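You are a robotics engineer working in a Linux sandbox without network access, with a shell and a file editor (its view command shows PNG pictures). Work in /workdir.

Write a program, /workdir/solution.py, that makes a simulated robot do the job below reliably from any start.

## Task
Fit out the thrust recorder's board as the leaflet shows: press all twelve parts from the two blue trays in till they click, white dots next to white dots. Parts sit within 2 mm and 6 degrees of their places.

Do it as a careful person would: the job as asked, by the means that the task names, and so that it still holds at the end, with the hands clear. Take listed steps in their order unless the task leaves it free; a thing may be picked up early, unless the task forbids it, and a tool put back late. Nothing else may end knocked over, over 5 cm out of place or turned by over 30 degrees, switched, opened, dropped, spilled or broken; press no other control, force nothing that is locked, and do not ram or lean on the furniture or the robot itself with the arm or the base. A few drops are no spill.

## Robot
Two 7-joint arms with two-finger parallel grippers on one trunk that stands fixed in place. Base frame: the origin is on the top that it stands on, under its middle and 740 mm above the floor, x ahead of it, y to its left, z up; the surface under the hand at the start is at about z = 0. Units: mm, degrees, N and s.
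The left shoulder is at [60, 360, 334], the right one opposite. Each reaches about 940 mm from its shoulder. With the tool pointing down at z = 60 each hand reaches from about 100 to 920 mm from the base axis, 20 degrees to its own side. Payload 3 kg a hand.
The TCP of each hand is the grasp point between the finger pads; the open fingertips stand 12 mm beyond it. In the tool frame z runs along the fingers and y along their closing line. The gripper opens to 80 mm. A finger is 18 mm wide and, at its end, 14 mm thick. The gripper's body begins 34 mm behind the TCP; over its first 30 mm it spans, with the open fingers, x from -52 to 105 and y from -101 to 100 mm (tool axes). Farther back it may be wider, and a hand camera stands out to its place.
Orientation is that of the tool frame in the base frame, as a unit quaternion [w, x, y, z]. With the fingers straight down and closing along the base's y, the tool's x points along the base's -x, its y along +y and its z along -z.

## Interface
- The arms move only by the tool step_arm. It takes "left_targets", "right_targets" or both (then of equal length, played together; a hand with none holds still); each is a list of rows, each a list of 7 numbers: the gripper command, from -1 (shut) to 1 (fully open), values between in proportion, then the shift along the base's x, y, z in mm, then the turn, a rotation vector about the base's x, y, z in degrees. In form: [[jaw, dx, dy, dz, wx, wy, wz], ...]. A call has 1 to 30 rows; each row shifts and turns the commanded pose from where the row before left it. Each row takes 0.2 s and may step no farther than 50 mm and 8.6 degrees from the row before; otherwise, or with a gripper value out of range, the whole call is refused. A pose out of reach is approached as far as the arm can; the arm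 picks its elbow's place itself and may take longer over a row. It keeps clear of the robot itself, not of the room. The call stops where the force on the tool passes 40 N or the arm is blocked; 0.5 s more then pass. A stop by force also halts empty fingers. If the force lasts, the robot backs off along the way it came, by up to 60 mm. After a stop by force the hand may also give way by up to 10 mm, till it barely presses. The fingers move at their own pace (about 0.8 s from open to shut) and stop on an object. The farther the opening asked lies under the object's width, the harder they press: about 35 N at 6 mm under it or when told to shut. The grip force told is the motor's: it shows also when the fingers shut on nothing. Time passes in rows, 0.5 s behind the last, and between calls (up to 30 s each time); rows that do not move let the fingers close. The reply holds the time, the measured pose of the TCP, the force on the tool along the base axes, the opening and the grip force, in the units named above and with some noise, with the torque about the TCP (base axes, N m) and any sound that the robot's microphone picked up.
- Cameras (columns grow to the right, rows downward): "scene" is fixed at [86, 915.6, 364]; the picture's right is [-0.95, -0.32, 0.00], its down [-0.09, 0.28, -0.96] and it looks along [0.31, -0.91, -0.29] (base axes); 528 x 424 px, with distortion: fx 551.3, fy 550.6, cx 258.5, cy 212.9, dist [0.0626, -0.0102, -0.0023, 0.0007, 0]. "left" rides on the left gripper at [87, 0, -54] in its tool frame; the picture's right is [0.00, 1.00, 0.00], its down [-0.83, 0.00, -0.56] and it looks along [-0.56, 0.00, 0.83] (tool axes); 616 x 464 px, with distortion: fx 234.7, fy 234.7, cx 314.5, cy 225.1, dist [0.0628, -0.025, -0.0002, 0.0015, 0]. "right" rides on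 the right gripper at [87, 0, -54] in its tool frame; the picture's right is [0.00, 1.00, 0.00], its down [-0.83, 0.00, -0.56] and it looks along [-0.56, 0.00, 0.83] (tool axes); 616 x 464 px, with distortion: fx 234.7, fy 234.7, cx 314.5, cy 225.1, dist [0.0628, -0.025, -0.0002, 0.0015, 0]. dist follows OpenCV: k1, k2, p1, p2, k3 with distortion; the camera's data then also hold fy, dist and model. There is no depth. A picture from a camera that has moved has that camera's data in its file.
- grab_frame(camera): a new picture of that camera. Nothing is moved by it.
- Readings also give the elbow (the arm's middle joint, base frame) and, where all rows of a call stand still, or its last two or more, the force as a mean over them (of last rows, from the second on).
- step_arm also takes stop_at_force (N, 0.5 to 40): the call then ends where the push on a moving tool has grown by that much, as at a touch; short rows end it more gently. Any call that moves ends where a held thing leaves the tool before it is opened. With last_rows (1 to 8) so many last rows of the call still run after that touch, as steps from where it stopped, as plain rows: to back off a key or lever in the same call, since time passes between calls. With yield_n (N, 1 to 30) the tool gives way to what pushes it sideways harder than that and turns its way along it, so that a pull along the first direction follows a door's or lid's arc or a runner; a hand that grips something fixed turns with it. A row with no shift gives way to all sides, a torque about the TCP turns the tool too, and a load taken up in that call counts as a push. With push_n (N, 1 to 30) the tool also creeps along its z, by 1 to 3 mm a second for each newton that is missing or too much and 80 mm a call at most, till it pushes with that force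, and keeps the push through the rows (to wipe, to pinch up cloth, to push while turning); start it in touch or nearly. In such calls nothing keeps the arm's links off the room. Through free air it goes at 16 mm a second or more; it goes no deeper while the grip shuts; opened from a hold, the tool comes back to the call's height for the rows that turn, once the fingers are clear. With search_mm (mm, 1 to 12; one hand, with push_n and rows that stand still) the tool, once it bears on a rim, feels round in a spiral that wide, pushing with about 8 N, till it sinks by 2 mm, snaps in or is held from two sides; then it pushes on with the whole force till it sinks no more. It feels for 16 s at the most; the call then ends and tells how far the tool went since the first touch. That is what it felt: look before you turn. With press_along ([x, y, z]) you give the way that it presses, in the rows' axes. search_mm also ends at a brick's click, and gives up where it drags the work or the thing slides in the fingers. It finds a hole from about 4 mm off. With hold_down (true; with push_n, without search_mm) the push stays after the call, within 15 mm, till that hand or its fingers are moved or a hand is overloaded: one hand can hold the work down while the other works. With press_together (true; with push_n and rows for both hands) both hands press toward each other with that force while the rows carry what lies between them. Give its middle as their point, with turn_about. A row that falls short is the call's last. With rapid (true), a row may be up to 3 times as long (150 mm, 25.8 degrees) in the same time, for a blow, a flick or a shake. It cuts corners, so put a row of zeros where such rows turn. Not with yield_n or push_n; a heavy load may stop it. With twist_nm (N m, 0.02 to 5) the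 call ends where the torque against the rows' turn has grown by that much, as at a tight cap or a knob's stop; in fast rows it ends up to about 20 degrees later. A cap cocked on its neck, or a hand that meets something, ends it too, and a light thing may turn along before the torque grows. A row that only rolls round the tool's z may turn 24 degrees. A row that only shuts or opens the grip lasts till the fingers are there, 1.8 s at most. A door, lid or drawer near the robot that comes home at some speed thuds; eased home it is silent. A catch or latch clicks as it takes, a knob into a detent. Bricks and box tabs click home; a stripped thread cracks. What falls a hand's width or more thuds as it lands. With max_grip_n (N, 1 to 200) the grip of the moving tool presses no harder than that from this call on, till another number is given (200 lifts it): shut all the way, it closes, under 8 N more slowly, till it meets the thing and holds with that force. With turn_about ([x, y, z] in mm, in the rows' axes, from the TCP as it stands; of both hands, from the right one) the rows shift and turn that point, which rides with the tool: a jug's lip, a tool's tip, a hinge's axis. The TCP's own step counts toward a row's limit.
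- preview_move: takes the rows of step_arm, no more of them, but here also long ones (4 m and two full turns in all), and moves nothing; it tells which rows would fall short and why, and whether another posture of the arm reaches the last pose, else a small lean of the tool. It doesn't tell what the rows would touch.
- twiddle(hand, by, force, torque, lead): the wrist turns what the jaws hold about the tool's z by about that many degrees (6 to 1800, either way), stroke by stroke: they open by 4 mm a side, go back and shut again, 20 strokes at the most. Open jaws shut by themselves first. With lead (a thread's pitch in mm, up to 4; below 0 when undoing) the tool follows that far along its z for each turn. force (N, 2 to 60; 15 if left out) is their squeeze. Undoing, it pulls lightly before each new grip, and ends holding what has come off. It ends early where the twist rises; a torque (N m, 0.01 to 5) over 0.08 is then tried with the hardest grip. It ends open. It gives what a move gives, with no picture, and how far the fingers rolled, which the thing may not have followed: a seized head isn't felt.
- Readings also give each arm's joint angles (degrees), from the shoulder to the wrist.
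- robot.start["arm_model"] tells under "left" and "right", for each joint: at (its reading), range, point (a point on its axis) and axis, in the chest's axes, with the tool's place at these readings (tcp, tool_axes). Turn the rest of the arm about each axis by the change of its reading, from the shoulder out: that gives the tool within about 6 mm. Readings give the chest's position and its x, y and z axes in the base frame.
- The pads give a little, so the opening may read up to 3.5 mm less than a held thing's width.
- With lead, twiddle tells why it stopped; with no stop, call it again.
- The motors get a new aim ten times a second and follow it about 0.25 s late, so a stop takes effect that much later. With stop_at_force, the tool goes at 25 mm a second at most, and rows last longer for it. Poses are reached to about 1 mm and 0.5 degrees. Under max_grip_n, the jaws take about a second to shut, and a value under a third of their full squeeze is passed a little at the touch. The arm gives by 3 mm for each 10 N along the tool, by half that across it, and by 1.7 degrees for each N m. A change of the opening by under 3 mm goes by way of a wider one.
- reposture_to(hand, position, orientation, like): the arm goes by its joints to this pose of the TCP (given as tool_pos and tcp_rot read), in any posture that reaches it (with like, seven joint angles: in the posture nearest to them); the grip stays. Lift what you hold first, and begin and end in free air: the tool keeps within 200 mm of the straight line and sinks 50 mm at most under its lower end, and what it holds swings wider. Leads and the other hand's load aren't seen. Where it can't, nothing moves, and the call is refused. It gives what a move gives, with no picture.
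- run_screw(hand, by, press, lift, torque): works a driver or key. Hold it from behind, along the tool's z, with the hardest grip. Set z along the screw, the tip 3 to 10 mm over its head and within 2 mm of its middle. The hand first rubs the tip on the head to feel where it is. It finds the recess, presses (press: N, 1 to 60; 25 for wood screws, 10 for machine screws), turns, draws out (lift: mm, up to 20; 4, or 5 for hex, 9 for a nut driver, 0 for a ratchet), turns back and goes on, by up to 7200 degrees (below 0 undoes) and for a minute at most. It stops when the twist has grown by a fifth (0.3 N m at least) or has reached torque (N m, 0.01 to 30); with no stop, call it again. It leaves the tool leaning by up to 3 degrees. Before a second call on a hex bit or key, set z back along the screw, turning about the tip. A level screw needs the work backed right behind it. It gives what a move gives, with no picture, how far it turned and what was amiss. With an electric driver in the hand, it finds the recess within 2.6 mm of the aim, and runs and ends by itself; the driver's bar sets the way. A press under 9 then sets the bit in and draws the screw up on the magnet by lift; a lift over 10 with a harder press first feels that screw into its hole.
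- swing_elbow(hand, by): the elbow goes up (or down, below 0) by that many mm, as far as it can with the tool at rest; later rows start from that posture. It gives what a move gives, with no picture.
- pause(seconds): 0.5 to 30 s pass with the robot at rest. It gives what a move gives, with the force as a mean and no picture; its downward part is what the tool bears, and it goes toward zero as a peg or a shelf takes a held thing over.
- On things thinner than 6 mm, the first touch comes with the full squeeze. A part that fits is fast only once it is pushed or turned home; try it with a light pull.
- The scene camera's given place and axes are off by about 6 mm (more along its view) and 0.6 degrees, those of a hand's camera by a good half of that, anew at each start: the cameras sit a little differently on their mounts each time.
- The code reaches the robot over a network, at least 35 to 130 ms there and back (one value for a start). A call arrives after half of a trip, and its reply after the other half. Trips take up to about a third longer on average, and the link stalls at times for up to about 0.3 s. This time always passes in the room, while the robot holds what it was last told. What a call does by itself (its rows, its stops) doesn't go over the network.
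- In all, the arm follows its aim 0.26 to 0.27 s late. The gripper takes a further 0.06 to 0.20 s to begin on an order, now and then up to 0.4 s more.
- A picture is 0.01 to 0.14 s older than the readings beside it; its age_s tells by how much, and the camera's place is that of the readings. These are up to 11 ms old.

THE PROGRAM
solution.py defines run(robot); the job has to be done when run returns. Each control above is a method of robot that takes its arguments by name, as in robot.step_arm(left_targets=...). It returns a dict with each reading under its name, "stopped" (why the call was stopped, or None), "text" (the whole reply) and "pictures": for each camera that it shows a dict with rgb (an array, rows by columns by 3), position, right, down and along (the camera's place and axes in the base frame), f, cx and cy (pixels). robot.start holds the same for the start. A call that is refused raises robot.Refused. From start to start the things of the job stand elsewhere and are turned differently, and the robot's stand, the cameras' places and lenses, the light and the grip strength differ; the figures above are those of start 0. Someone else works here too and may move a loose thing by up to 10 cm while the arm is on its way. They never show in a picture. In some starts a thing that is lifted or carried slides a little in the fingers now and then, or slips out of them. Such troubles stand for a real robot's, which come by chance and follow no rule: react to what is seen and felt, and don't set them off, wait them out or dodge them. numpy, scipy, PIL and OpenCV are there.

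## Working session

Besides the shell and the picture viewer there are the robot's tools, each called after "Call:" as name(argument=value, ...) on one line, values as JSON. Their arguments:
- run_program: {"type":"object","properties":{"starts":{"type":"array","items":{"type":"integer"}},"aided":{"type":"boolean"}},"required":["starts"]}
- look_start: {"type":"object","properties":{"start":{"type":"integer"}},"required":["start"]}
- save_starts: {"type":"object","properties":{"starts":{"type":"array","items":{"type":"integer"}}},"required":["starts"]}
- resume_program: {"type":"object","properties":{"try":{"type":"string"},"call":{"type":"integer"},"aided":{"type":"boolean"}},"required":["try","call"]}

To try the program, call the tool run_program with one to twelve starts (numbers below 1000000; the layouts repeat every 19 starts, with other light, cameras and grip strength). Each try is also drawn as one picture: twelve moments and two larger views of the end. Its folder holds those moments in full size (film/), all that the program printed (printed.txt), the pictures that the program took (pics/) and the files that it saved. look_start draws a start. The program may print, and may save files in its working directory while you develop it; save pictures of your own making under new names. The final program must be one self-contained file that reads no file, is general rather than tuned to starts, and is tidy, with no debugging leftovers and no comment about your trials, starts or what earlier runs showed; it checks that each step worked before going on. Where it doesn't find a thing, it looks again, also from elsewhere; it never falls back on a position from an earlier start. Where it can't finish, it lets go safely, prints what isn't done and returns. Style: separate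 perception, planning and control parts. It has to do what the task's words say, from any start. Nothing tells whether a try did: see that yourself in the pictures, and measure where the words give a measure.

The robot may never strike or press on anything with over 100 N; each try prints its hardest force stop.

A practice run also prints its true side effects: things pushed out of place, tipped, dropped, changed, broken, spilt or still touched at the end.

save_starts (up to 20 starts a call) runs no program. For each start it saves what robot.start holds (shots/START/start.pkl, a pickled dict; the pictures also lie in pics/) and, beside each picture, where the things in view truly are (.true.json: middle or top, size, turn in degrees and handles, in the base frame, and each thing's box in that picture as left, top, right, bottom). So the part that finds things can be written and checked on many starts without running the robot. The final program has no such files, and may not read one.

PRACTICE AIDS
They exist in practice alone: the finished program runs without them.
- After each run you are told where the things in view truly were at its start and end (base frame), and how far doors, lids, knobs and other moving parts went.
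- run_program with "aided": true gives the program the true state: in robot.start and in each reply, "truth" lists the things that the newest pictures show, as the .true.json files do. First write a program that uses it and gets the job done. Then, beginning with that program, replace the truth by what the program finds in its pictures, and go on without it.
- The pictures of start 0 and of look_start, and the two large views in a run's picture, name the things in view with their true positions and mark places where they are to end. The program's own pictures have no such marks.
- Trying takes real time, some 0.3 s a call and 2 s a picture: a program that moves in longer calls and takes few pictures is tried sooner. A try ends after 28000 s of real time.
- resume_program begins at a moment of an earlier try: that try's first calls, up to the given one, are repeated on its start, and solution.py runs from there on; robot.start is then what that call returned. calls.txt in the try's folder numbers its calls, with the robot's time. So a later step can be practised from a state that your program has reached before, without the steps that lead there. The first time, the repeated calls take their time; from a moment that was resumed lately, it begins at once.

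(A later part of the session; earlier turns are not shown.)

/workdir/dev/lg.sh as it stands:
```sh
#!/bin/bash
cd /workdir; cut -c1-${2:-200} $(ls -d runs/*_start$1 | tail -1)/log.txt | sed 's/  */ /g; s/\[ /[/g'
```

Call:
run_program(starts=[356,359,344,354,350,353,358,347,349,357,352,342], aided=true)

```text
start 356: the program ran to its end; ended at 339 s after 277 calls; force stops 0; side effects: none; picture: runs/031_start356/film.png
truly, at the start (base frame, mm): recorder carrier board middle [365.0, 90.0, 18.0], turned -90.0 degrees; blue processor module middle [207.0, 152.0, 6.0], turned -99.0 degrees; green amplifier module middle [373.0, 344.0, 9.0], turned 22.0 degrees; green amplifier module middle [504.0, -206.0, 5.0], turned 8.0 degrees; red current module middle [368.0, -128.0, 10.0], turned -91.0 degrees; purple clock module middle [201.0, 102.0, 6.0], turned -2.0 degrees; teal display module middle [429.0, 369.0, 10.0], turned 6.0 degrees; orange relay middle [179.0, 2.0, 10.0], turned -33.0 degrees; black buzzer middle [198.0, 374.0, 8.0], turned 177.0 degrees; yellow fuse middle [472.0, 53.0, 9.0], turned -3.0 degrees; green terminal plug middle [471.0, 130.0, 6.0], turned -28.0 degrees; green terminal plug middle [471.0, 177.0, 6.0], turned 65.0 degrees; silver menu knob middle [221.0, -15.0, 8.0], turned -135.0 degrees; blue module tray middle [365.0, 345.0, 7.0], turned -90.0 degrees; thrust recorder leaflet middle [606.0, 79.0, 133.0], turned -90.0 degrees; blue parts tray middle [365.0, -165.0, 7.0], turned -90.0 degrees
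truly, at the end (base frame, mm): recorder carrier board middle [365.0, 90.0, 18.0], turned -90.0 degrees; blue processor module middle [207.0, 152.0, 6.0], turned -99.0 degrees; green amplifier module middle [373.0, 344.0, 9.0], turned 22.0 degrees; green amplifier module middle [504.0, -206.0, 5.0], turned 8.0 degrees; red current module middle [368.0, -128.0, 10.0], turned -91.0 degrees; purple clock module middle [201.0, 102.0, 6.0], turned -2.0 degrees; teal display module middle [429.0, 369.0, 10.0], turned 6.0 degrees; orange relay middle [179.0, 2.0, 10.0], turned -33.0 degrees; black buzzer middle [198.0, 374.0, 8.0], turned 177.0 degrees; yellow fuse middle [472.0, 53.0, 9.0], turned -3.0 degrees; green terminal plug middle [471.0, 130.0, 6.0], turned -28.0 degrees; green terminal plug middle [471.0, 177.0, 6.0], turned 65.0 degrees; silver menu knob middle [321.0, 57.0, 32.0], turned -113.0 degrees
all twelve parts are in

start 359: the program ran to its end; ended at 370 s after 317 calls; force stops 0; side effects: none; picture: runs/031_start359/film.png
truly, at the start (base frame, mm): recorder carrier board middle [292.0, -79.0, 18.0], turned -159.0 degrees; blue processor module middle [305.0, 287.0, 10.0], turned -21.0 degrees; green amplifier module middle [378.0, 119.0, 9.0], turned 142.0 degrees; green amplifier module middle [287.0, -230.0, 9.0], turned 167.0 degrees; red current module middle [225.0, -392.0, 10.0], turned -142.0 degrees; purple clock module middle [306.0, 246.0, 10.0], turned -176.0 degrees; teal display module middle [184.0, 85.0, 6.0], turned 66.0 degrees; orange relay middle [404.0, -459.0, 10.0], turned -151.0 degrees; black buzzer middle [263.0, 181.0, 12.0], turned 11.0 degrees; yellow fuse middle [442.0, -211.0,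 9.0], turned -24.0 degrees; green terminal plug middle [324.0, -441.0, 6.0], turned 94.0 degrees; green terminal plug middle [426.0, 72.0, 6.0], turned 28.0 degrees; silver menu knob middle [237.0, -223.0, 12.0], turned -92.0 degrees; thrust recorder leaflet middle [565.0, -60.0, 133.0], turned -90.0 degrees; yellow duster middle [291.0, -644.0, 17.0]; blue parts tray middle [315.0, -315.0, 7.0], turned -90.0 degrees
truly, at the end (base frame, mm): recorder carrier board middle [292.0, -80.0, 18.0], turned -159.0 degrees; blue processor module middle [305.0, 287.0, 10.0], turned -21.0 degrees; green amplifier module middle [378.0, 119.0, 9.0], turned 142.0 degrees; green amplifier module middle [287.0, -230.0, 9.0], turned 167.0 degrees; red current module middle [225.0, -392.0, 10.0], turned -142.0 degrees; purple clock module middle [306.0, 246.0, 10.0], turned -176.0 degrees; teal display module middle [184.0, 85.0, 6.0], turned 66.0 degrees; orange relay middle [404.0, -459.0, 10.0], turned -151.0 degrees; black buzzer middle [263.0, 181.0, 12.0], turned 11.0 degrees; yellow fuse middle [442.0, -211.0, 9.0], turned -24.0 degrees; green terminal plug middle [324.0, -441.0, 6.0], turned 94.0 degrees; green terminal plug middle [426.0, 72.0, 6.0], turned 28.0 degrees; silver menu knob middle [245.0, -50.0, 32.0], turned -9.0 degrees
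all twelve parts are in

start 344: the program ran to its end; ended at 648 s after 546 calls; force stops 1, the hardest at 40 N; side effects: none; picture: runs/031_start344/film.png
truly, at the start (base frame, mm): recorder carrier board middle [354.0, 6.0, 18.0], turned -91.0 degrees; blue processor module middle [161.0, 285.0, 6.0], turned 35.0 degrees; green amplifier module middle [416.0, 196.0, 9.0], turned 74.0 degrees; green amplifier module middle [308.0, -190.0, 9.0], turned 138.0 degrees; red current module middle [240.0, -232.0, 6.0], turned 94.0 degrees; purple clock module middle [305.0, 403.0, 6.0], turned 153.0 degrees; teal display module middle [527.0, 278.0, 6.0], turned -166.0 degrees; orange relay middle [418.0, -348.0, 14.0], turned -87.0 degrees; black buzzer middle [456.0, 8.0, 8.0], turned -149.0 degrees; yellow fuse middle [365.0, -180.0, 6.0], turned 140.0 degrees; green terminal plug middle [219.0, -121.0, 6.0], turned -125.0 degrees; green terminal plug middle [226.0, -54.0, 6.0], turned -45.0 degrees; silver menu knob middle [475.0, -127.0, 8.0], turned -105.0 degrees; thrust recorder leaflet middle [615.0, -10.0, 133.0], turned -90.0 degrees; blue parts tray middle [361.0, -268.0, 7.0], turned -90.0 degrees; blue module tray middle [365.0, 245.0, 7.0], turned -90.0 degrees
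truly, at the end (base frame, mm): recorder carrier board middle [354.0, 7.0, 18.0], turned -91.0 degrees; blue processor module middle [161.0, 285.0, 6.0], turned 35.0 degrees; green amplifier module middle [416.0, 196.0, 9.0], turned 74.0 degrees; green amplifier module middle [308.0, -190.0, 9.0], turned 138.0 degrees; red current module middle [240.0, -232.0, 6.0], turned 94.0 degrees; purple clock module middle [305.0, 403.0, 6.0], turned 153.0 degrees; teal display module middle [527.0, 278.0, 6.0], turned -166.0 degrees; orange relay middle [353.0, -23.0, 30.0], turned -91.0 degrees; black buzzer middle [456.0, 8.0, 8.0], turned -149.0 degrees; yellow fuse middle [365.0, -180.0, 6.0], turned 140.0 degrees; green terminal plug middle [219.0, -121.0, 6.0], turned -125.0 degrees; green terminal plug middle [226.0, -54.0, 6.0], turned -45.0 degrees; silver menu knob middle [309.0, -26.0, 32.0], turned -2.0 degrees
MENU: the left hand did not get where it was sent (stopped in row 3 (right hand): the force on the tool passed its limit at 40 N (the readings are from after the stop); the commanded pose is now the measured one)
all twelve parts are in

start 354: the program ran to its end; ended at 364 s after 324 calls; force stops 0; side effects: none; picture: runs/031_start354/film.png
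truly, at the start (base frame, mm): recorder carrier board middle [379.0, -60.0, 18.0], turned -87.0 degrees; blue processor module middle [340.0, 277.0, 10.0], turned 41.0 degrees; green amplifier module middle [254.0, -50.0, 5.0], turned 2.0 degrees; green amplifier module middle [390.0, -381.0, 9.0], turned -17.0 degrees; red current module middle [571.0, -309.0, 6.0], turned 3.0 degrees; purple clock module middle [165.0, 105.0, 6.0], turned -167.0 degrees; teal display module middle [156.0, 231.0, 6.0], turned -88.0 degrees; orange relay middle [408.0, -224.0, 14.0], turned -169.0 degrees; black buzzer middle [487.0, 4.0, 8.0], turned -170.0 degrees; yellow fuse middle [243.0, -396.0, 9.0], turned -174.0 degrees; green terminal plug middle [404.0, -293.0, 10.0], turned 31.0 degrees; green terminal plug middle [282.0, 216.0, 10.0], turned -32.0 degrees; silver menu knob middle [137.0, -212.0, 8.0], turned -4.0 degrees; thrust recorder leaflet middle [615.0, -60.0, 133.0], turned -90.0 degrees; yellow duster middle [341.0, -644.0, 17.0]; blue parts tray middle [365.0, -315.0, 7.0], turned -90.0 degrees
truly, at the end (base frame, mm): recorder carrier board middle [379.0, -60.0, 18.0], turned -87.0 degrees; blue processor module middle [340.0, 277.0, 10.0], turned 41.0 degrees; green amplifier module middle [254.0, -50.0, 5.0], turned 2.0 degrees; green amplifier module middle [390.0, -381.0, 9.0], turned -17.0 degrees; red current module middle [571.0, -309.0, 6.0], turned 3.0 degrees; purple clock module middle [165.0, 105.0, 6.0], turned -167.0 degrees; teal display module middle [156.0, 231.0, 6.0], turned -88.0 degrees; orange relay middle [408.0, -224.0, 14.0], turned -169.0 degrees; black buzzer middle [487.0, 4.0, 8.0], turned -170.0 degrees; yellow fuse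 middle [243.0, -396.0, 9.0], turned -174.0 degrees; green terminal plug middle [404.0, -293.0, 10.0], turned 31.0 degrees; green terminal plug middle [282.0, 216.0, 10.0], turned -32.0 degrees; silver menu knob middle [337.0, -95.0, 32.0], turned -45.0 degrees
all twelve parts are in

start 350: the program ran to its end; ended at 617 s after 549 calls; force stops 0; side effects: none; picture: runs/031_start350/film.png
truly, at the start (base frame, mm): recorder carrier board middle [362.0, -73.0, 18.0], turned -94.0 degrees; blue processor module middle [186.0, 6.0, 6.0], turned -170.0 degrees; green amplifier module middle [380.0, 281.0, 9.0], turned -108.0 degrees; green amplifier module middle [280.0, -238.0, 9.0], turned -178.0 degrees; red current module middle [452.0, -415.0, 6.0], turned 56.0 degrees; purple clock module middle [199.0, -143.0, 6.0], turned -53.0 degrees; teal display module middle [107.0, 161.0, 6.0], turned -23.0 degrees; orange relay middle [398.0, -274.0, 14.0], turned 116.0 degrees; yellow fuse middle [220.0, -227.0, 6.0], turned -80.0 degrees; green terminal plug middle [180.0, -241.0, 6.0], turned 67.0 degrees; green terminal plug middle [176.0, -58.0, 6.0], turned -143.0 degrees; silver menu knob middle [488.0, -366.0, 8.0], turned 175.0 degrees; thrust recorder leaflet middle [563.0, -96.0, 133.0], turned -92.0 degrees; blue parts tray middle [315.0, -315.0, 7.0], turned -90.0 degrees; yellow duster middle [291.0, -644.0, 17.0]
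truly, at the end (base frame, mm): recorder carrier board middle [362.0, -74.0, 18.0], turned -94.0 degrees; blue processor module middle [186.0, 6.0, 6.0], turned -170.0 degrees; green amplifier module middle [380.0, 281.0, 9.0], turned -108.0 degrees; green amplifier module middle [280.0, -238.0, 9.0], turned -178.0 degrees; red current module middle [452.0, -415.0, 6.0], turned 56.0 degrees; purple clock module middle [199.0, -143.0, 6.0], turned -53.0 degrees; teal display module middle [107.0, 161.0, 6.0], turned -23.0 degrees; orange relay middle [398.0, -274.0, 14.0], turned 116.0 degrees; black buzzer middle [245.0, 112.0, 12.0], turned 43.0 degrees; yellow fuse middle [220.0, -227.0, 6.0], turned -80.0 degrees; green terminal plug middle [180.0, -241.0, 6.0], turned 67.0 degrees; green terminal plug middle [176.0, -58.0, 6.0], turned -143.0 degrees; silver menu knob middle [316.0, -104.0, 32.0], turned -59.0 degrees
MENU: the knob does not go in as it is held
all twelve parts are in

start 353: the program ran to its end; ended at 674 s after 556 calls; force stops 0; side effects: none; picture: runs/031_start353/film.png
truly, at the start (base frame, mm): recorder carrier board middle [313.0, 88.0, 18.0], turned -92.0 degrees; blue processor module middle [325.0, 411.0, 10.0], turned -158.0 degrees; green amplifier module middle [243.0, 422.0, 9.0], turned 65.0 degrees; green amplifier module middle [60.0, -192.0, 5.0], turned 71.0 degrees; red current module middle [387.0, -150.0, 10.0], turned 100.0 degrees; purple clock module middle [424.0, 28.0, 6.0], turned 169.0 degrees; teal display module middle [158.0, 220.0, 6.0], turned 66.0 degrees; orange relay middle [161.0, -2.0, 10.0], turned -154.0 degrees; yellow fuse middle [309.0, -83.0, 6.0], turned 160.0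 degrees; green terminal plug middle [462.0, -171.0, 6.0], turned -114.0 degrees; green terminal plug middle [286.0, 350.0, 10.0], turned -63.0 degrees; silver menu knob middle [368.0, -108.0, 12.0], turned 82.0 degrees; thrust recorder leaflet middle [562.0, 87.0, 133.0], turned -89.0 degrees; blue parts tray middle [315.0, -165.0, 7.0], turned -90.0 degrees; blue module tray middle [315.0, 345.0, 7.0], turned -90.0 degrees
truly, at the end (base frame, mm): recorder carrier board middle [313.0, 88.0, 18.0], turned -92.0 degrees; blue processor module middle [325.0, 411.0, 10.0], turned -158.0 degrees; green amplifier module middle [243.0, 422.0, 9.0], turned 65.0 degrees; green amplifier module middle [60.0, -192.0, 5.0], turned 71.0 degrees; red current module middle [387.0, -150.0, 10.0], turned 100.0 degrees; purple clock module middle [424.0, 28.0, 6.0], turned 169.0 degrees; teal display module middle [158.0, 220.0, 6.0], turned 66.0 degrees; orange relay middle [161.0, -2.0, 10.0], turned -154.0 degrees; black buzzer middle [269.0, 95.0, 27.0], turned -93.0 degrees; yellow fuse middle [308.0, -83.0, 6.0], turned 160.0 degrees; green terminal plug middle [462.0, -171.0, 6.0], turned -114.0 degrees; green terminal plug middle [286.0, 350.0, 10.0], turned -63.0 degrees; silver menu knob middle [268.0, 56.0, 32.0], turned 131.0 degrees
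all twelve parts are in

start 358: the program ran to its end; ended at 637 s after 555 calls; force stops 0; side effects: none; picture: runs/031_start358/film.png
truly, at the start (base frame, mm): recorder carrier board middle [306.0, 101.0, 18.0], turned -87.0 degrees; blue processor module middle [254.0, 330.0, 10.0], turned -45.0 degrees; green amplifier module middle [143.0, 195.0, 5.0], turned -95.0 degrees; green amplifier module middle [219.0, -250.0, 9.0], turned -139.0 degrees; red current module middle [223.0, -84.0, 10.0], turned -3.0 degrees; purple clock module middle [392.0, 433.0, 10.0], turned -46.0 degrees; teal display module middle [258.0, 263.0, 10.0], turned 156.0 degrees; orange relay middle [271.0, -46.0, 10.0], turned 6.0 degrees; black buzzer middle [413.0, 177.0, 8.0], turned 115.0 degrees; green terminal plug middle [406.0, 33.0, 6.0], turned 124.0 degrees; green terminal plug middle [357.0, 289.0, 10.0], turned -61.0 degrees; silver menu knob middle [375.0, -143.0, 12.0], turned 23.0 degrees; thrust recorder leaflet middle [567.0, 77.0, 133.0], turned -89.0 degrees; blue module tray middle [315.0, 345.0, 7.0], turned -90.0 degrees; blue parts tray middle [310.0, -167.0, 7.0], turned -92.0 degrees
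truly, at the end (base frame, mm): recorder carrier board middle [305.0, 101.0, 18.0], turned -87.0 degrees; blue processor module middle [254.0, 330.0, 10.0], turned -45.0 degrees; green amplifier module middle [143.0, 195.0, 5.0], turned -95.0 degrees; green amplifier module middle [219.0, -251.0, 9.0], turned -139.0 degrees; red current module middle [223.0, -85.0, 10.0], turned -3.0 degrees; purple clock module middle [392.0, 433.0, 10.0], turned -46.0 degrees; teal display module middle [258.0, 263.0, 10.0], turned 156.0 degrees; orange relay middle [307.0, 71.0, 30.0], turned -88.0 degrees; black buzzer middle [413.0, 177.0, 8.0], turned 115.0 degrees; yellow fuse middle [185.0, 33.0, 9.0], turned -97.0 degrees; green terminal plug middle [406.0, 33.0, 6.0], turned 124.0 degrees; green terminal plug middle [357.0, 289.0, 10.0], turned -61.0 degrees; silver menu knob middle [263.0, 66.0, 32.0], turned 60.0 degrees
all twelve parts are in

start 347: the program ran to its end; ended at 393 s after 327 calls; force stops 0; side effects: none; picture: runs/031_start347/film.png
truly, at the start (base frame, mm): recorder carrier board middle [378.0, -159.0, 18.0], turned -69.0 degrees; blue processor module middle [120.0, 144.0, 6.0], turned -59.0 degrees; green amplifier module middle [319.0, 100.0, 9.0], turned -105.0 degrees; green amplifier module middle [175.0, -250.0, 5.0], turned -15.0 degrees; red current module middle [178.0, -341.0, 6.0], turned -148.0 degrees; purple clock module middle [322.0, 5.0, 10.0], turned -124.0 degrees; teal display module middle [161.0, 18.0, 6.0], turned -15.0 degrees; orange relay middle [212.0, -195.0, 10.0], turned 6.0 degrees; black buzzer middle [426.0, 60.0, 12.0], turned -66.0 degrees; yellow fuse middle [397.0, -405.0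, 6.0], turned 136.0 degrees; green terminal plug middle [207.0, -82.0, 6.0], turned 66.0 degrees; green terminal plug middle [416.0, 25.0, 10.0], turned -48.0 degrees; silver menu knob middle [418.0, -354.0, 12.0], turned -91.0 degrees; blue parts tray middle [360.0, -432.0, 7.0], turned -89.0 degrees; thrust recorder leaflet middle [602.0, -140.0, 133.0], turned -89.0 degrees; yellow duster middle [341.0, -744.0, 17.0]
truly, at the end (base frame, mm): recorder carrier board middle [378.0, -159.0, 18.0], turned -69.0 degrees; blue processor module middle [120.0, 144.0, 6.0], turned -59.0 degrees; green amplifier module middle [319.0, 100.0, 9.0], turned -105.0 degrees; green amplifier module middle [175.0, -250.0, 5.0], turned -15.0 degrees; red current module middle [178.0, -341.0, 6.0], turned -148.0 degrees; purple clock module middle [322.0, 5.0, 10.0], turned -124.0 degrees; teal display module middle [161.0, 18.0, 6.0], turned -15.0 degrees; orange relay middle [212.0, -195.0, 10.0], turned 6.0 degrees; black buzzer middle [426.0, 60.0, 12.0], turned -66.0 degrees; yellow fuse middle [397.0, -405.0, 6.0], turned 136.0 degrees; green terminal plug middle [207.0, -82.0, 6.0], turned 66.0 degrees; green terminal plug middle [416.0, 25.0, 10.0], turned -48.0 degrees; silver menu knob middle [348.0, -205.0, 32.0], turned 8.0 degrees
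MENU: the left hand did not get a proper hold of the knob
all twelve parts are in

start 349: the program ran to its end; ended at 544 s after 461 calls; force stops 0; side effects: none; picture: runs/031_start349/film.png
truly, at the start (base frame, mm): recorder carrier board middle [351.0, -65.0, 18.0], turned -86.0 degrees; blue processor module middle [472.0, -73.0, 6.0], turned 96.0 degrees; green amplifier module middle [206.0, -31.0, 5.0], turned -90.0 degrees; green amplifier module middle [463.0, 32.0, 5.0], turned -104.0 degrees; red current module middle [320.0, -225.0, 10.0], turned 60.0 degrees; purple clock module middle [278.0, 279.0, 10.0], turned 71.0 degrees; teal display module middle [170.0, 195.0, 6.0], turned 59.0 degrees; orange relay middle [220.0, -456.0, 10.0], turned 21.0 degrees; black buzzer middle [246.0, 82.0, 8.0], turned -143.0 degrees; yellow fuse middle [502.0, -363.0, 9.0], turned -56.0 degrees; green terminal plug middle [235.0, -285.0, 6.0], turned 110.0 degrees; green terminal plug middle [497.0, 227.0, 6.0], turned -166.0 degrees; silver menu knob middle [241.0, -390.0, 8.0], turned 132.0 degrees; thrust recorder leaflet middle [611.0, -67.0, 133.0], turned -91.0 degrees; blue parts tray middle [365.0, -315.0, 7.0], turned -90.0 degrees; blue module tray middle [365.0, 195.0, 7.0], turned -90.0 degrees
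truly, at the end (base frame, mm): recorder carrier board middle [351.0, -65.0, 18.0], turned -86.0 degrees; blue processor module middle [472.0, -73.0, 6.0], turned 96.0 degrees; green amplifier module middle [206.0, -31.0, 5.0], turned -90.0 degrees; green amplifier module middle [463.0, 32.0, 5.0], turned -104.0 degrees; red current module middle [320.0, -225.0, 10.0], turned 60.0 degrees; purple clock module middle [278.0, 279.0, 10.0], turned 71.0 degrees; teal display module middle [170.0, 195.0, 6.0], turned 59.0 degrees; orange relay middle [220.0, -456.0, 10.0], turned 21.0 degrees; black buzzer middle [246.0, 82.0, 8.0], turned -143.0 degrees; yellow fuse middle [400.0, -132.0, 28.0], turned -85.0 degrees; green terminal plug middle [235.0, -285.0, 6.0], turned 110.0 degrees; green terminal plug middle [497.0, 227.0, 6.0], turned -166.0 degrees; silver menu knob middle [309.0, -101.0, 32.0], turned 134.0 degrees
all twelve parts are in

start 357: the program ran to its end; ended at 590 s after 495 calls; force stops 0; side effects: none; picture: runs/031_start357/film.png
truly, at the start (base frame, mm): recorder carrier board middle [362.0, 103.0, 18.0], turned -6.0 degrees; blue processor module middle [300.0, 439.0, 10.0], turned 50.0 degrees; green amplifier module middle [520.0, 413.0, 5.0], turned -9.0 degrees; green amplifier module middle [388.0, -133.0, 9.0], turned 176.0 degrees; red current module middle [381.0, -51.0, 10.0], turned -76.0 degrees; purple clock module middle [310.0, 242.0, 6.0], turned -75.0 degrees; teal display module middle [464.0, 233.0, 6.0], turned 21.0 degrees; orange relay middle [501.0, -144.0, 10.0], turned 97.0 degrees; black buzzer middle [248.0, 483.0, 8.0], turned 41.0 degrees; yellow fuse middle [278.0, -60.0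, 6.0], turned -57.0 degrees; green terminal plug middle [351.0, -193.0, 10.0], turned 37.0 degrees; green terminal plug middle [222.0, 245.0, 6.0], turned 142.0 degrees; silver menu knob middle [315.0, -262.0, 8.0], turned 140.0 degrees; thrust recorder leaflet middle [615.0, 140.0, 133.0], turned -90.0 degrees; blue parts tray middle [365.0, -115.0, 7.0], turned -90.0 degrees; blue module tray middle [365.0, 395.0, 7.0], turned -90.0 degrees
truly, at the end (base frame, mm): recorder carrier board middle [362.0, 103.0, 18.0], turned -6.0 degrees; blue processor module middle [300.0, 439.0, 10.0], turned 50.0 degrees; green amplifier module middle [520.0, 413.0, 5.0], turned -9.0 degrees; green amplifier module middle [388.0, -133.0, 9.0], turned 176.0 degrees; red current module middle [381.0, -51.0, 10.0], turned -76.0 degrees; purple clock module middle [310.0, 242.0, 6.0], turned -75.0 degrees; teal display module middle [464.0, 233.0, 6.0], turned 21.0 degrees; orange relay middle [391.0, 100.0, 30.0], turned -5.0 degrees; black buzzer middle [248.0, 483.0, 8.0], turned 41.0 degrees; yellow fuse middle [278.0, -60.0, 6.0], turned -57.0 degrees; green terminal plug middle [351.0, -193.0, 10.0], turned 37.0 degrees; green terminal plug middle [222.0, 245.0, 6.0], turned 142.0 degrees; silver menu knob middle [390.0, 56.0, 32.0], turned 120.0 degrees
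all twelve parts are in

start 352: the program ran to its end; ended at 698 s after 587 calls; force stops 0; side effects: none; picture: runs/031_start352/film.png
truly, at the start (base frame, mm): recorder carrier board middle [392.0, -9.0, 18.0], turned -87.0 degrees; blue processor module middle [210.0, 84.0, 6.0], turned 123.0 degrees; green amplifier module middle [256.0, 26.0, 5.0], turned -88.0 degrees; green amplifier module middle [387.0, -353.0, 9.0], turned 147.0 degrees; red current module middle [358.0, -215.0, 10.0], turned 84.0 degrees; purple clock module middle [395.0, 249.0, 10.0], turned -103.0 degrees; teal display module middle [516.0, 289.0, 6.0], turned -28.0 degrees; orange relay middle [289.0, -264.0, 14.0], turned -20.0 degrees; black buzzer middle [293.0, 339.0, 12.0], turned 67.0 degrees; yellow fuse middle [216.0, -193.0, 9.0], turned 10.0 degrees; green terminal plug middle [234.0, -229.0, 6.0], turned -146.0 degrees; green terminal plug middle [275.0, 239.0, 10.0], turned 96.0 degrees; silver menu knob middle [325.0, -172.0, 12.0], turned -168.0 degrees; thrust recorder leaflet middle [615.0, 26.0, 133.0], turned -92.0 degrees; blue module tray middle [365.0, 245.0, 7.0], turned -90.0 degrees; yellow duster middle [341.0, -594.0, 17.0]
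truly, at the end (base frame, mm): recorder carrier board middle [351.0, -6.0, 18.0], turned -85.0 degrees; blue processor module middle [210.0, 84.0, 6.0], turned 123.0 degrees; green amplifier module middle [256.0, 26.0, 5.0], turned -88.0 degrees; green amplifier module middle [387.0, -353.0, 9.0], turned 147.0 degrees; red current module middle [358.0, -215.0, 10.0], turned 84.0 degrees; purple clock module middle [395.0, 249.0, 10.0], turned -103.0 degrees; teal display module middle [516.0, 289.0, 6.0], turned -28.0 degrees; orange relay middle [354.0, -36.0, 30.0], turned -85.0 degrees; black buzzer middle [293.0, 339.0, 12.0], turned 67.0 degrees; yellow fuse middle [216.0, -193.0, 9.0], turned 10.0 degrees; green terminal plug middle [234.0, -229.0, 6.0], turned -146.0 degrees; green terminal plug middle [275.0, 239.0, 10.0], turned 96.0 degrees; silver menu knob middle [310.0, -42.0, 32.0], turned -155.0 degrees
all twelve parts are in

start 342: the program ran to its end; ended at 861 s after 744 calls; force stops 0; side effects: none; picture: runs/031_start342/film.png
truly, at the start (base frame, mm): recorder carrier board middle [356.0, 4.0, 18.0], turned -94.0 degrees; blue processor module middle [183.0, 145.0, 6.0], turned 132.0 degrees; green amplifier module middle [452.0, 246.0, 9.0], turned -74.0 degrees; green amplifier module middle [242.0, -242.0, 5.0], turned -92.0 degrees; red current module middle [481.0, -83.0, 6.0], turned 45.0 degrees; purple clock module middle [255.0, 399.0, 6.0], turned 114.0 degrees; teal display module middle [479.0, 103.0, 6.0], turned -38.0 degrees; orange relay middle [471.0, -32.0, 10.0], turned -156.0 degrees; black buzzer middle [492.0, 25.0, 8.0], turned 59.0 degrees; yellow fuse middle [346.0, -340.0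, 6.0], turned -39.0 degrees; green terminal plug middle [405.0, -263.0, 10.0], turned -103.0 degrees; green terminal plug middle [382.0, 196.0, 10.0], turned 71.0 degrees; silver menu knob middle [205.0, 29.0, 8.0], turned 47.0 degrees; thrust recorder leaflet middle [615.0, -10.0, 133.0], turned -90.0 degrees; blue parts tray middle [365.0, -265.0, 7.0], turned -90.0 degrees; blue module tray middle [365.0, 245.0, 7.0], turned -90.0 degrees
truly, at the end (base frame, mm): recorder carrier board middle [355.0, 4.0, 18.0], turned -94.0 degrees; blue processor module middle [183.0, 145.0, 6.0], turned 132.0 degrees; green amplifier module middle [452.0, 246.0, 9.0], turned -74.0 degrees; green amplifier module middle [242.0, -242.0, 5.0], turned -92.0 degrees; red current module middle [481.0, -83.0, 6.0], turned 45.0 degrees; purple clock module middle [255.0, 399.0, 6.0], turned 114.0 degrees; teal display module middle [479.0, 103.0, 6.0], turned -38.0 degrees; orange relay middle [451.0, -54.0, 10.0], turned -157.0 degrees; black buzzer middle [312.0, 13.0, 27.0], turned -93.0 degrees; yellow fuse middle [346.0, -340.0, 6.0], turned -39.0 degrees; green terminal plug middle [405.0, -263.0, 10.0], turned -103.0 degrees; green terminal plug middle [382.0, 196.0, 10.0], turned 71.0 degrees; silver menu knob middle [309.0, -26.0, 32.0], turned 55.0 degrees
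BUZZER: the left hand did not get a proper hold of the buzzer
BUZZER: the buzzer slipped out of the right hand
all twelve parts are in
```

```bash
cd /workdir; dev/lg.sh 344 190 | sed -n '/ODD REST MENU/,$p' | grep -v "^ [a-z]" | head -40; for s in 356 359 354 350 353 358 347 349 357 352 342; do echo "#### $s"; dev/lg.sh $s 150 | sed -n '/ODD REST/,$p' | grep "ODD REST\|recognise [23]v \(knob\|relay\|buzz\).*tilt [1-9]\|drag\|SETBACK\|press False\|fit_offered" | cut -c1-125 ; done
```

```text
 346 ODD REST MENU y 1
 355 make_safe done 
 387 swing [-2. -2. -1. 133. -1. 84. -2.] off [13. -0. -13. 0. -0. -0. 1.] 
 390 follow_board True 0.40 [0.2 -0.9 -0.1 0.1] 
 390 note_all leaflet [519. -12. 0.] trays [[365.0, 244.0], [361.0, -269.0]]
 390 ===== MENU t=457 cpu=48
 394 recognise 1v knob [230.2 17.9 8.8] y17 up[-0.3 1. -0. ] low0.2 s5.1 m0.00 TRUE d[0.2 0.9 -0.2] dyaw 1 tilt 90 
 400 recognise 2v knob [230. 17.6 8.8] y17 up[-0.3 1. 0. ] low0.2 s3.2 m0.73 TRUE d[0. 0.6 -0.2] dyaw 1 tilt 90 
 406 pick left [227.2 27.2 17.3] y-73 t0 in part [-2.4 8.1 -2.7] open 25 cost 0.0
 407 refit 3v [0.8 -0.8 -1.2 -0.3] s2.3 TRUE d[0.8 -0.3 -1.4] dyaw 0 tilt 90 
 413 ease_in short -0.2 off [-1. 0.7 0.2] F [-1.1 -0.1 -0.3] 
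 415 grip w 16.2/17.0 F [0.1 -0.1 0.2] 
 418 hand_over [400. 0. 140.] [400. -14. 154.] y90 t45
 424 fit_grip [-0. 0.2 -2.2 0.1 0. 0.2] marks [0, 0] TRUE d[0.3 0.1 -0.1] dyaw 5 tilt 44 
 433 fit_offered [-0.4 0.9 -0.8 -3. -1.9 2. ] facing -1 dot 0 TRUE d[-0.3 0.5 0.3] dyaw 7 tilt 44 
 435 ease_in short 0.2 off [1.3 -0.1 -0.2] F [-0.1 -0.8 0.3] 
 437 grip w 16.8/17.0 F [-1.4 -0.1 1.5] 
 439 stop row 3 (right hand): the force on the tool passed its limit at 40 N (the readings are from after the stop)
 439 !!! SETBACK in hand_over the left hand did not get where it was sent (stopped in row 3 (right hand): the force on the tool passed its limit at 40 N (the readings are from after the stop
 447 fit_grip [0. -0.2 0.4 0. 0.1 0.4] marks [0, 0] TRUE d[-0.8 0.3 0.4] dyaw 6 tilt 3 
 449 stop row 7 (right hand): TOUCH
 451 put_down [230. 20. 7.] 
 457 make_safe done 
 466 swing [2. -0. 1. 130. 2. 84. 2.] off [12. 0. -12. 0. 0. -0. 0.] 
 489 swing [-15. 2. 1. 127. -8. 84. -11.] off [15. 0. -15. 0. 1. -0. -0.] 
 492 follow_board True 0.41 [0.2 0.1 -0. -0. ] 
 492 note_all leaflet [519. -6. 0.] trays [[365.0, 244.0], [361.0, -268.0]]
 492 ===== MENU t=577 cpu=57
 496 recognise 1v knob [230. 19.1 7.3] y-8 up[-0. 0. 1.] low-0.0 s6.3 m0.00 TRUE d[0. 0.1 -0.7] dyaw -1 tilt 0 
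 503 recognise 2v knob [230. 19.1 7.3] y-7 up[-0. 0. 1.] low-0.1 s2.4 m1.00 TRUE d[0. 0.1 -0.7] dyaw 0 tilt 0 
 506 pick left [230. 19.1 14.8] y-112 t0 in part [0. 0. 14.6] open 25 cost 0.0
 507 refit 3v [0.1 -0. -0.1 0.8] s2.7 TRUE d[0.1 0.1 -0.6] dyaw 1 tilt 0 
 509 ease_in short 0.4 off [-0.3 -0.2 -0.4] F [-0.3 0.1 0. ] 
 511 grip w 16.9/17.0 F [0.5 -0.8 0.5] 
 517 fit_grip [-0. -0.1 -1.2 0. 0.1 -0.6] marks [0, 0] TRUE d[0.3 0. -0.5] dyaw 2 tilt 1 
 517 follow_board True 0.42 [-0.3 0.8 -0.2 -0. ] 
 536 heard: snap
 537 press True h-0.2 [309.7 -26.3 39.9] y-106 t0 12.5/-1 11.5/0 11.0/-0 9.8/-0 8.6/-1 8.0/0 8.0/-0 6.5/0 6.1/-1 4.8/0 4.8/-1 3.9/-0 2.7/-1 1.6/1 1.0/1 -0.2/1 -0.2/1 side [0.4 -0.4] F [0.
 546 END t=648 cpu=62
#### 356
 160 ODD REST MENU y 1
 209 recognise 2v knob [230.8 -18.3 9. ] y-19 up[0.3 -0.9 -0. ] low0.4 s3.1 m0.84 TRUE d[-0.2 -0.3 -0. ] dyaw 166 tilt 87 
 237 fit_offered [0.5 0. -0.6 1.7 2.2 2.9] facing 1 dot 0 TRUE d[0.4 0.2 0.1] dyaw 111 tilt 47 
#### 359
 178 ODD REST MENU y 1
 232 recognise 2v knob [168.2 -3.1 8.8] y8 up[-0.1 1. 0. ] low0.3 s2.6 m0.63 TRUE d[0.2 0.9 -0.2] dyaw -5 tilt 87 
 232 NO ODD REST MENU 72
 266 fit_offered [-0.1 -0.9 -0.1 -2.7 0.2 -0.5] facing 2 dot 0 TRUE d[0.1 -0.6 0.8] dyaw 10 tilt 42 
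#### 354
 198 ODD REST MENU y 1
 248 recognise 2v knob [183.7 -78.5 8.7] y9 up[-0.2 -1. -0. ] low0.2 s2.8 m0.63 TRUE d[0.7 -0.5 -0.3] dyaw -6 tilt 90 
 278 fit_offered [0.4 0.3 0. 1.9 2.3 1.7] facing 5 dot 0 TRUE d[0.2 -0.3 0.1] dyaw 31 tilt 45 
#### 350
 191 ODD REST MENU y 1
 244 recognise 2v knob [251.7 -61. 8.9] y-14 up[0.2 1. 0. ] low0.3 s3.2 m0.76 TRUE d[-0.3 1. -0.1] dyaw 178 tilt 87 
 274 ODD REST MENU h 1
 328 recognise 2v knob [246.5 -43.4 8.9] y12 up[-0.2 1. 0. ] low0.4 s1.6 m0.89 TRUE d[-3.5 -1.4 -1.1] dyaw -72 tilt 159 
 357 fit_offered [-0.1 -1.2 -0.1 -2.7 -3.4 1.9] facing 1 dot 0 TRUE d[0.3 1. 1.1] dyaw -68 tilt 135 
 382 press False h10.5 [316.1 -102.3 45.1] y-263 t0 12.1/-0 11.2/0 11.2/-0 10.8/3 10.7/4 10.5/8 10.6/4 side [-0.2 -0.3] F [1.
 394 press False h9.6 [316.3 -102.7 45.7] y-263 t0 11.6/0 10.5/0 10.1/2 10.0/5 9.6/7 10.3/1 side [-0.3 -0.5] F [1. 1.] 
 408 press False h10.4 [316.4 -102.4 45.2] y-264 t0 11.9/-0 11.9/-0 10.9/0 10.5/2 10.4/4 10.4/7 10.5/5 side [0.2 -0.8] F [1. 
 410 !!! SETBACK in seat the knob does not go in as it is held
 470 recognise 2v knob [250.5 -59.1 8.9] y3 up[-0.1 1. 0. ] low0.3 s2.4 m0.63 TRUE d[0.5 0.9 -0.1] dyaw 5 tilt 87 
 503 fit_offered [0.2 -2. -0.2 -3.9 4.1 -3. ] facing -1 dot 0 TRUE d[0.2 0.5 0.3] dyaw 50 tilt 43 
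#### 353
 220 ODD REST BUZZER y 1
 326 recognise 2v buzzer [188.3 75.5 7.1] y152 up[0.5 -0.9 0. ] low0.3 s4.0 m0.04 TRUE d[0.3 0.5 0.1] dyaw 0 tilt 90 
 365 fit_offered [-0.2 -0.3 -0.1 0.8 -2.4 3.2] facing 0 dot 586 TRUE d[-0. 0. 1.1] dyaw 3 tilt 44 
 422 ODD REST MENU y 5
 481 recognise 2v knob [328.7 -141.3 12.7] y-30 up[0.5 0.9 0. ] low4.2 s2.6 m0.76 TRUE d[1.7 0.7 -0.3] dyaw -172 tilt 87 
 513 fit_offered [0. -2.4 0. -3.5 3.1 -3. ] facing -0 dot 0 TRUE d[0.1 -1. 0.9] dyaw -99 tilt 42 
#### 358
 186 ODD REST MENU y 5
 234 recognise 2v knob [352.2 -116.9 12.9] y-59 up[0.9 -0.5 -0. ] low4.4 s2.4 m0.92 TRUE d[-0.8 -0.9 -0.1] dyaw -6 tilt 87 
 262 fit_offered [-0. 0.2 -0.7 3.6 3.5 4.1] facing 5 dot 0 TRUE d[-0.1 -0.9 0.1] dyaw -106 tilt 41 
 423 ODD REST RELAY y 5
 482 recognise 2v relay [309. -119. 12.6] y31 up[-0. -1. -0.] low4.9 s4.1 m0.04 TRUE d[0. 0. 0.6] dyaw 1 tilt 90 
 519 fit_offered [-0.2 2. 0.1 0.4 0.3 0.7] facing 0 dot 651 TRUE d[-0.1 0.7 0.8] dyaw 1 tilt 45 
#### 347
 233 NO ODD REST MENU 72
 281 fit_offered [0.7 1.3 -0.4 3.4 1.7 4.5] facing 7 dot 0 TRUE d[-0.2 -1.3 -0.3] dyaw 163 tilt 42 
#### 349
 203 ODD REST MENU y 1
 253 recognise 2v knob [232.1 -98. 9. ] y-4 up[0.1 -1. 0. ] low0.4 s3.4 m0.83 TRUE d[0.1 -1. -0. ] dyaw -180 tilt 87 
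 283 fit_offered [0.4 2.3 -0.2 2.7 4. 4.6] facing 10 dot 0 TRUE d[0.4 -0.8 0.4] dyaw -160 tilt 42 
 380 NO ODD REST FUSE 36
 418 fit_offered [-0.2 -1.5 -0.3 -2.7 0.4 -0.5] facing 0 dot 0 TRUE d[0.1 -0.4 0.3] dyaw -1 tilt 42 
#### 357
 201 ODD REST RELAY y 5
 254 recognise 2v relay [311. -141.9 11.4] y30 up[-0. 1. -0.] low3.7 s3.7 m0.03 TRUE d[-0. 1.1 -0.6] dyaw 0 tilt 90 
 261 recognise 3v relay [311. -142.1 12.1] y30 up[-0. 1. -0.] low4.4 s3.5 m0.03 TRUE d[0. 0.9 0.1] dyaw -0 tilt 90 
 261 NO ODD REST RELAY 108
 296 fit_offered [0.2 -0.2 -0.2 -0.7 0.5 -0.5] facing 0 dot 696 TRUE d[0.5 1.2 0.1] dyaw -1 tilt 45 
 365 ODD REST MENU y 5
 420 recognise 2v knob [314.1 -142.4 12.9] y22 up[-0.4 0.9 0. ] low4.3 s2.8 m0.63 TRUE d[0.1 1.6 -0.1] dyaw -167 tilt 87 
 449 fit_offered [-0. -1.4 -0.1 -2.1 0.9 -0.7] facing -6 dot 0 TRUE d[0.1 -1.1 0.7] dyaw -136 tilt 42 
#### 352
 200 ODD REST RELAY y 1
 255 recognise 2v relay [230.3 -100.8 7.6] y30 up[-0. 1. -0.] low-0.1 s4.2 m0.04 TRUE d[0.3 0.2 -0.4] dyaw -0 tilt 90 
 276 ODD REST RELAY h 1
 327 recognise 2v relay [232.1 -102.1 9.6] y30 up[0. -0. -1.] low-0.6 s4.3 m0.00 TRUE d[0.1 -0.1 -0.4] dyaw -0 tilt 180 
 335 recognise 3v relay [232. -102.1 10. ] y30 up[-0. -0. -1.] low-0.2 s4.4 m0.00 TRUE d[0. -0.1 -0. ] dyaw -0 tilt 180 
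 369 fit_offered [0.2 -0.3 0.3 -0.5 -0.1 0.2] facing 0 dot 455 TRUE d[-0.8 0.7 0.2] dyaw 22 tilt 89 
 455 ODD REST MENU y 1
 510 recognise 2v knob [229.8 -103.5 8.8] y28 up[-0.5 0.9 0. ] low0.3 s2.5 m0.64 TRUE d[-0.2 0.5 -0.2] dyaw 178 tilt 87 
 539 fit_offered [0.1 -0.7 -0.2 -4.1 -1.1 0.3] facing -0 dot 0 TRUE d[-0.2 -0.5 0.4] dyaw 141 tilt 43 
#### 342
 193 ODD REST MENU y 1
 243 recognise 2v knob [207.4 22.7 8.9] y-23 up[0.4 -0.9 -0. ] low0.3 s2.1 m0.85 TRUE d[-0.6 -0.3 -0.1] dyaw -15 tilt 87 
 273 fit_offered [0.2 0.7 -0.4 2.8 0.6 2.2] facing -1 dot 0 TRUE d[0. -0.6 0.3] dyaw -76 tilt 42 
 378 !!! SETBACK in grip the left hand did not get a proper hold of the buzzer
 464 recognise 2v buzzer [300.9 224. 11.5] y-114 up[-0. 1. -0.] low4.6 s5.0 m0.06 TRUE d[-0.1 -0. 0.5] dyaw -1 tilt 90 
 464 NO ODD REST BUZZER 72
 492 !!! SETBACK in put_down the buzzer slipped out of the right hand
 578 recognise 2v buzzer [73.5 106.1 7.1] y-26 up[-0.3 0.9 0. ] low0.2 s4.4 m0.06 TRUE d[0.5 0.1 0.1] dyaw -1 tilt 90 
 581 drag right [119.4 103.8 26.1] y-270 t0 [-0. -28. 0.]
 648 recognise 2v buzzer [72.9 88.9 8.4] y27 up[0. 0. -1.] low0.5 s4.6 m0.08 TRUE d[-0.1 -0.1 0.4] dyaw 12 tilt 180 
 681 recognise 2v buzzer [170. 60.6 7.8] y119 up[-0. -0. -1.] low-0.1 s3.8 m0.05 TRUE d[-0. 0.6 -0.2] dyaw 179 tilt 180 
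 709 fit_offered [-0.5 0.4 0.4 -0.1 4. -2.5] facing 174 dot 646 TRUE d[-0.6 -0.6 0.7] dyaw 176 tilt 90 
```

```bash
cd /workdir; ls; cat dev/mk.sh; wc -l src/*; cat src/o_holds.py
```

```text
__pycache__
dev
pics
runs
shots
solution.py
src
src015
src017
src019
src020
src021
src023
src024
src026
src030
start0
#!/bin/bash
# usage: mk.sh [extra files]  -> solution.py
cd /workdir; cat src/[a-y]_*.py "$@" > solution.py; python3 -m py_compile solution.py && wc -l solution.py
    92 src/a_head.py
    86 src/b_shape.py
   174 src/c_things.py
   233 src/d_view.py
   162 src/e_board.py
   322 src/f_parts.py
   139 src/g_survey.py
    77 src/l_links.py
   390 src/m_room.py
    84 src/n_sight.py
   127 src/o_holds.py
   204 src/p_plans.py
   322 src/r_arm.py
   215 src/s_scout.py
   320 src/t_job.py
  2947 total


# ======================================================================================================================
# Planning: how to hold a part
# ======================================================================================================================

PLAYS = (4., 3., 2.)  # how much room each finger may be given as it comes down beside a part


class Hold:
    """A hold on a part from one side: the tool's pose in its frame, the width held, the openings before and after."""

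    def __init__(self, side, tool, least_width, width, play, cost):
        self.side, self.tool, self.cost = side, tool, cost
        self.least_width, self.width = least_width, width  # these differ where the fuse's blades may meet a finger
        self.opening, self.letting_go = int(round(width + 2 * play)), int(round(width + 4))


def extent(kind, direction):
    """Half the size of a part's body along a direction of its own frame."""
    half = np.ptp(kind.body, axis=0) / 2
    if kind.is_round:
        return half[0] * norm(direction[:2]) + half[2] * abs(direction[2])
    return half @ abs(direction)


def upper_side(kind, pose):
    """The side of a part that faces up, as a direction in its own frame."""
    up = pose.R[2]
    if kind.is_round and abs(up[2]) < .7:
        return unit(up * [1, 1, 0])
    axis = abs(up * [1, 1, 1 + .6 * kind.is_flat]).argmax()
    return np.eye(3)[axis] * np.sign(up[axis])


def closing_lines(kind, side):
    """The directions in which the fingers can close when they come from that side."""
    if abs(side[2]) > .7:
        return [rot(Z * turn)[:, 1] for turn in range(0, 360, 15 if kind.is_round else 90)]
    return [np.cross(side, Z), np.cross(Z, side), Z, -Z]


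def hold_at(kind, side, line, bite, slide=0., tilt=0., play=4., cost=0.):
    """Fingers that come from a side, close along a line and reach `bite` past the body's near face."""
    across = np.cross(side, line)
    turn = np.array([across, line, -side]).T @ rot(-Y * tilt)
    lowest_corner = FINGER_REACH * abs(turn[:, 2] @ side) + FINGER_WIDTH / 2 * abs(turn[:, 0] @ side)
    place = (kind.body.mean(0) + side * (extent(kind, side) - bite + lowest_corner)
             + across * (slide - 9 * turn[:, 2] @ across))
    width = 2 * extent(kind, line)
    if abs(line[2]) > .7 and not kind.pins:
        place, width = place - Z * (kind.body[:, 2].mean() - kind.height / 2), kind.height
    return Hold(side, Pose(place, turn), 2 * extent(kind, line), width, play, cost)


def bites(kind, side, line=Y):
    """How far the fingers may reach down a part, the firmest first. They keep off pins, which stick in the pads."""
    if abs(line[2]) > .7 and kind.pins:
        above_pins = extent(kind, side) - max(side[:2] @ pin[:2] for pin in kind.pins) - 1.8
        return [above_pins] * int(above_pins > 3)
    if kind.is_flat and abs(side[2]) > .7:
        return [3.4] if side[2] > 0 else [4.3, 2.6]
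    full = 2 * extent(kind, side) - (1.5 if abs(side[2]) > .7 else .9)
    shallow = (9.5,) if kind.is_round and abs(side[2]) < .7 else (6.5, 3.8)
    return [min(full, 12.)] + [bite for bite in shallow if bite < full - 1]


def dot_cost(kind, side, line):
    """The buzzer can spin in the fingers, so it is best held with its dot toward the hand's camera."""
    return max(0, angle_between(BUZZER_DOT, np.cross(side, line)) - 25) / 35 if kind is BUZZER and side[2] > .7 else 0.


def holds(kind, side, tilts, farthest):
    """The holds on a part from one side with these tilts, off its middle by so much at most; the best first."""
    found = []
    for line in closing_lines(kind, side):
        room = extent(kind, np.cross(side, line))
        steps = [step for step in (3, 6, 9, 13) if step <= min(farthest, room + 2 * (not kind.is_round))]
        depths, slides = enumerate(bites(kind, side, line)), [0] + steps + [-step for step in steps]
        for (rank, bite), slide, tilt, play in itertools.product(depths, slides, tilts, PLAYS):
            cost = (rank + abs(slide) / 4 + abs(tilt) / 12 + (4 - play) / 1.5 + 4 * (abs(line[2]) > .7)
                    + (extent(kind, line) > room + 1) * (2 if room < 4 else .5) + dot_cost(kind, side, line))
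            deeper = kind.is_flat * (side[2] > .7) * min(abs(tilt) / 12, 3)
            found.append(hold_at(kind, side, line, bite + deeper, slide, tilt, play, cost))
    return sorted(found, key=lambda hold: hold.cost)


def handover_holds(kind, side):
    """Pairs of holds for turning a part pins-down: one hand has it from the given side, the other takes its top."""
    pairs, half = [], extent(kind, Z)
    for line, flip, play in itertools.product(closing_lines(kind, side), (1, -1), PLAYS):
        if abs(line[2]) > .7:
            continue
        cost = (4 - play) / 1.5 + dot_cost(kind, Z, flip * line) / 2
        if kind.is_flat:
            givers = [hold_at(kind, side, line, bite, play=play) for bite in bites(kind, side)] * int(side[2] < -.7)
            taker = hold_at(kind, Z, flip * np.cross(Z, line), bites(kind, Z)[0])
        else:
            taker = hold_at(kind, Z, flip * line, half - .5)
            if side[2] < -.7:
                givers = [hold_at(kind, side, line, half - 1, play=play)]
            else:
                camera_up = np.cross(side, line)[2]
                slide = -camera_up * (FINGER_WIDTH / 2 + 1)
                givers = [hold_at(kind, side, line, bites(kind, side)[0], slide, play=play)]
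                cost += 2 * (camera_up > 0) + (taker.tool.R[:, 0] @ side > 0)
        for rank, giver in enumerate(givers):
            if HAND_BOXES.at(giver.tool).gap(HAND_BOXES.at(taker.tool)) > 2:
                giver.cost = cost + rank
                pairs.append((giver, taker))
    return sorted(pairs, key=lambda pair: pair[0].cost)


def meeting_poses(giver_hand, giver, taker):
    """Poses of a part in mid-air at which the two hands, leaning toward each other, could both hold it."""
    one, two = -giver.tool.R[:, 2], -taker.tool.R[:, 2]
    toward = unit(one - two)
    if norm(one + two) > .5:
        ups, heights = [unit(one + two)], (140, 220)
    else:
        cameras = giver.tool.R[:, 0] + taker.tool.R[:, 0]
        aside = unit(cameras if norm(cameras) > .5 else giver.tool.R[:, 0])
        ups, heights = [aside, -aside], (200, 300)
    for spin, z, x, up in itertools.product((0, 25, -25, 50, -50), heights, (400, 350, 300), ups):
        outward = rot(Z * spin) @ Y * side_of(giver_hand)
        turn = np.array([outward, Z, np.cross(outward, Z)]).T @ np.array([toward, up, np.cross(toward, up)])
        yield Pose([x, 0, z], turn)
```

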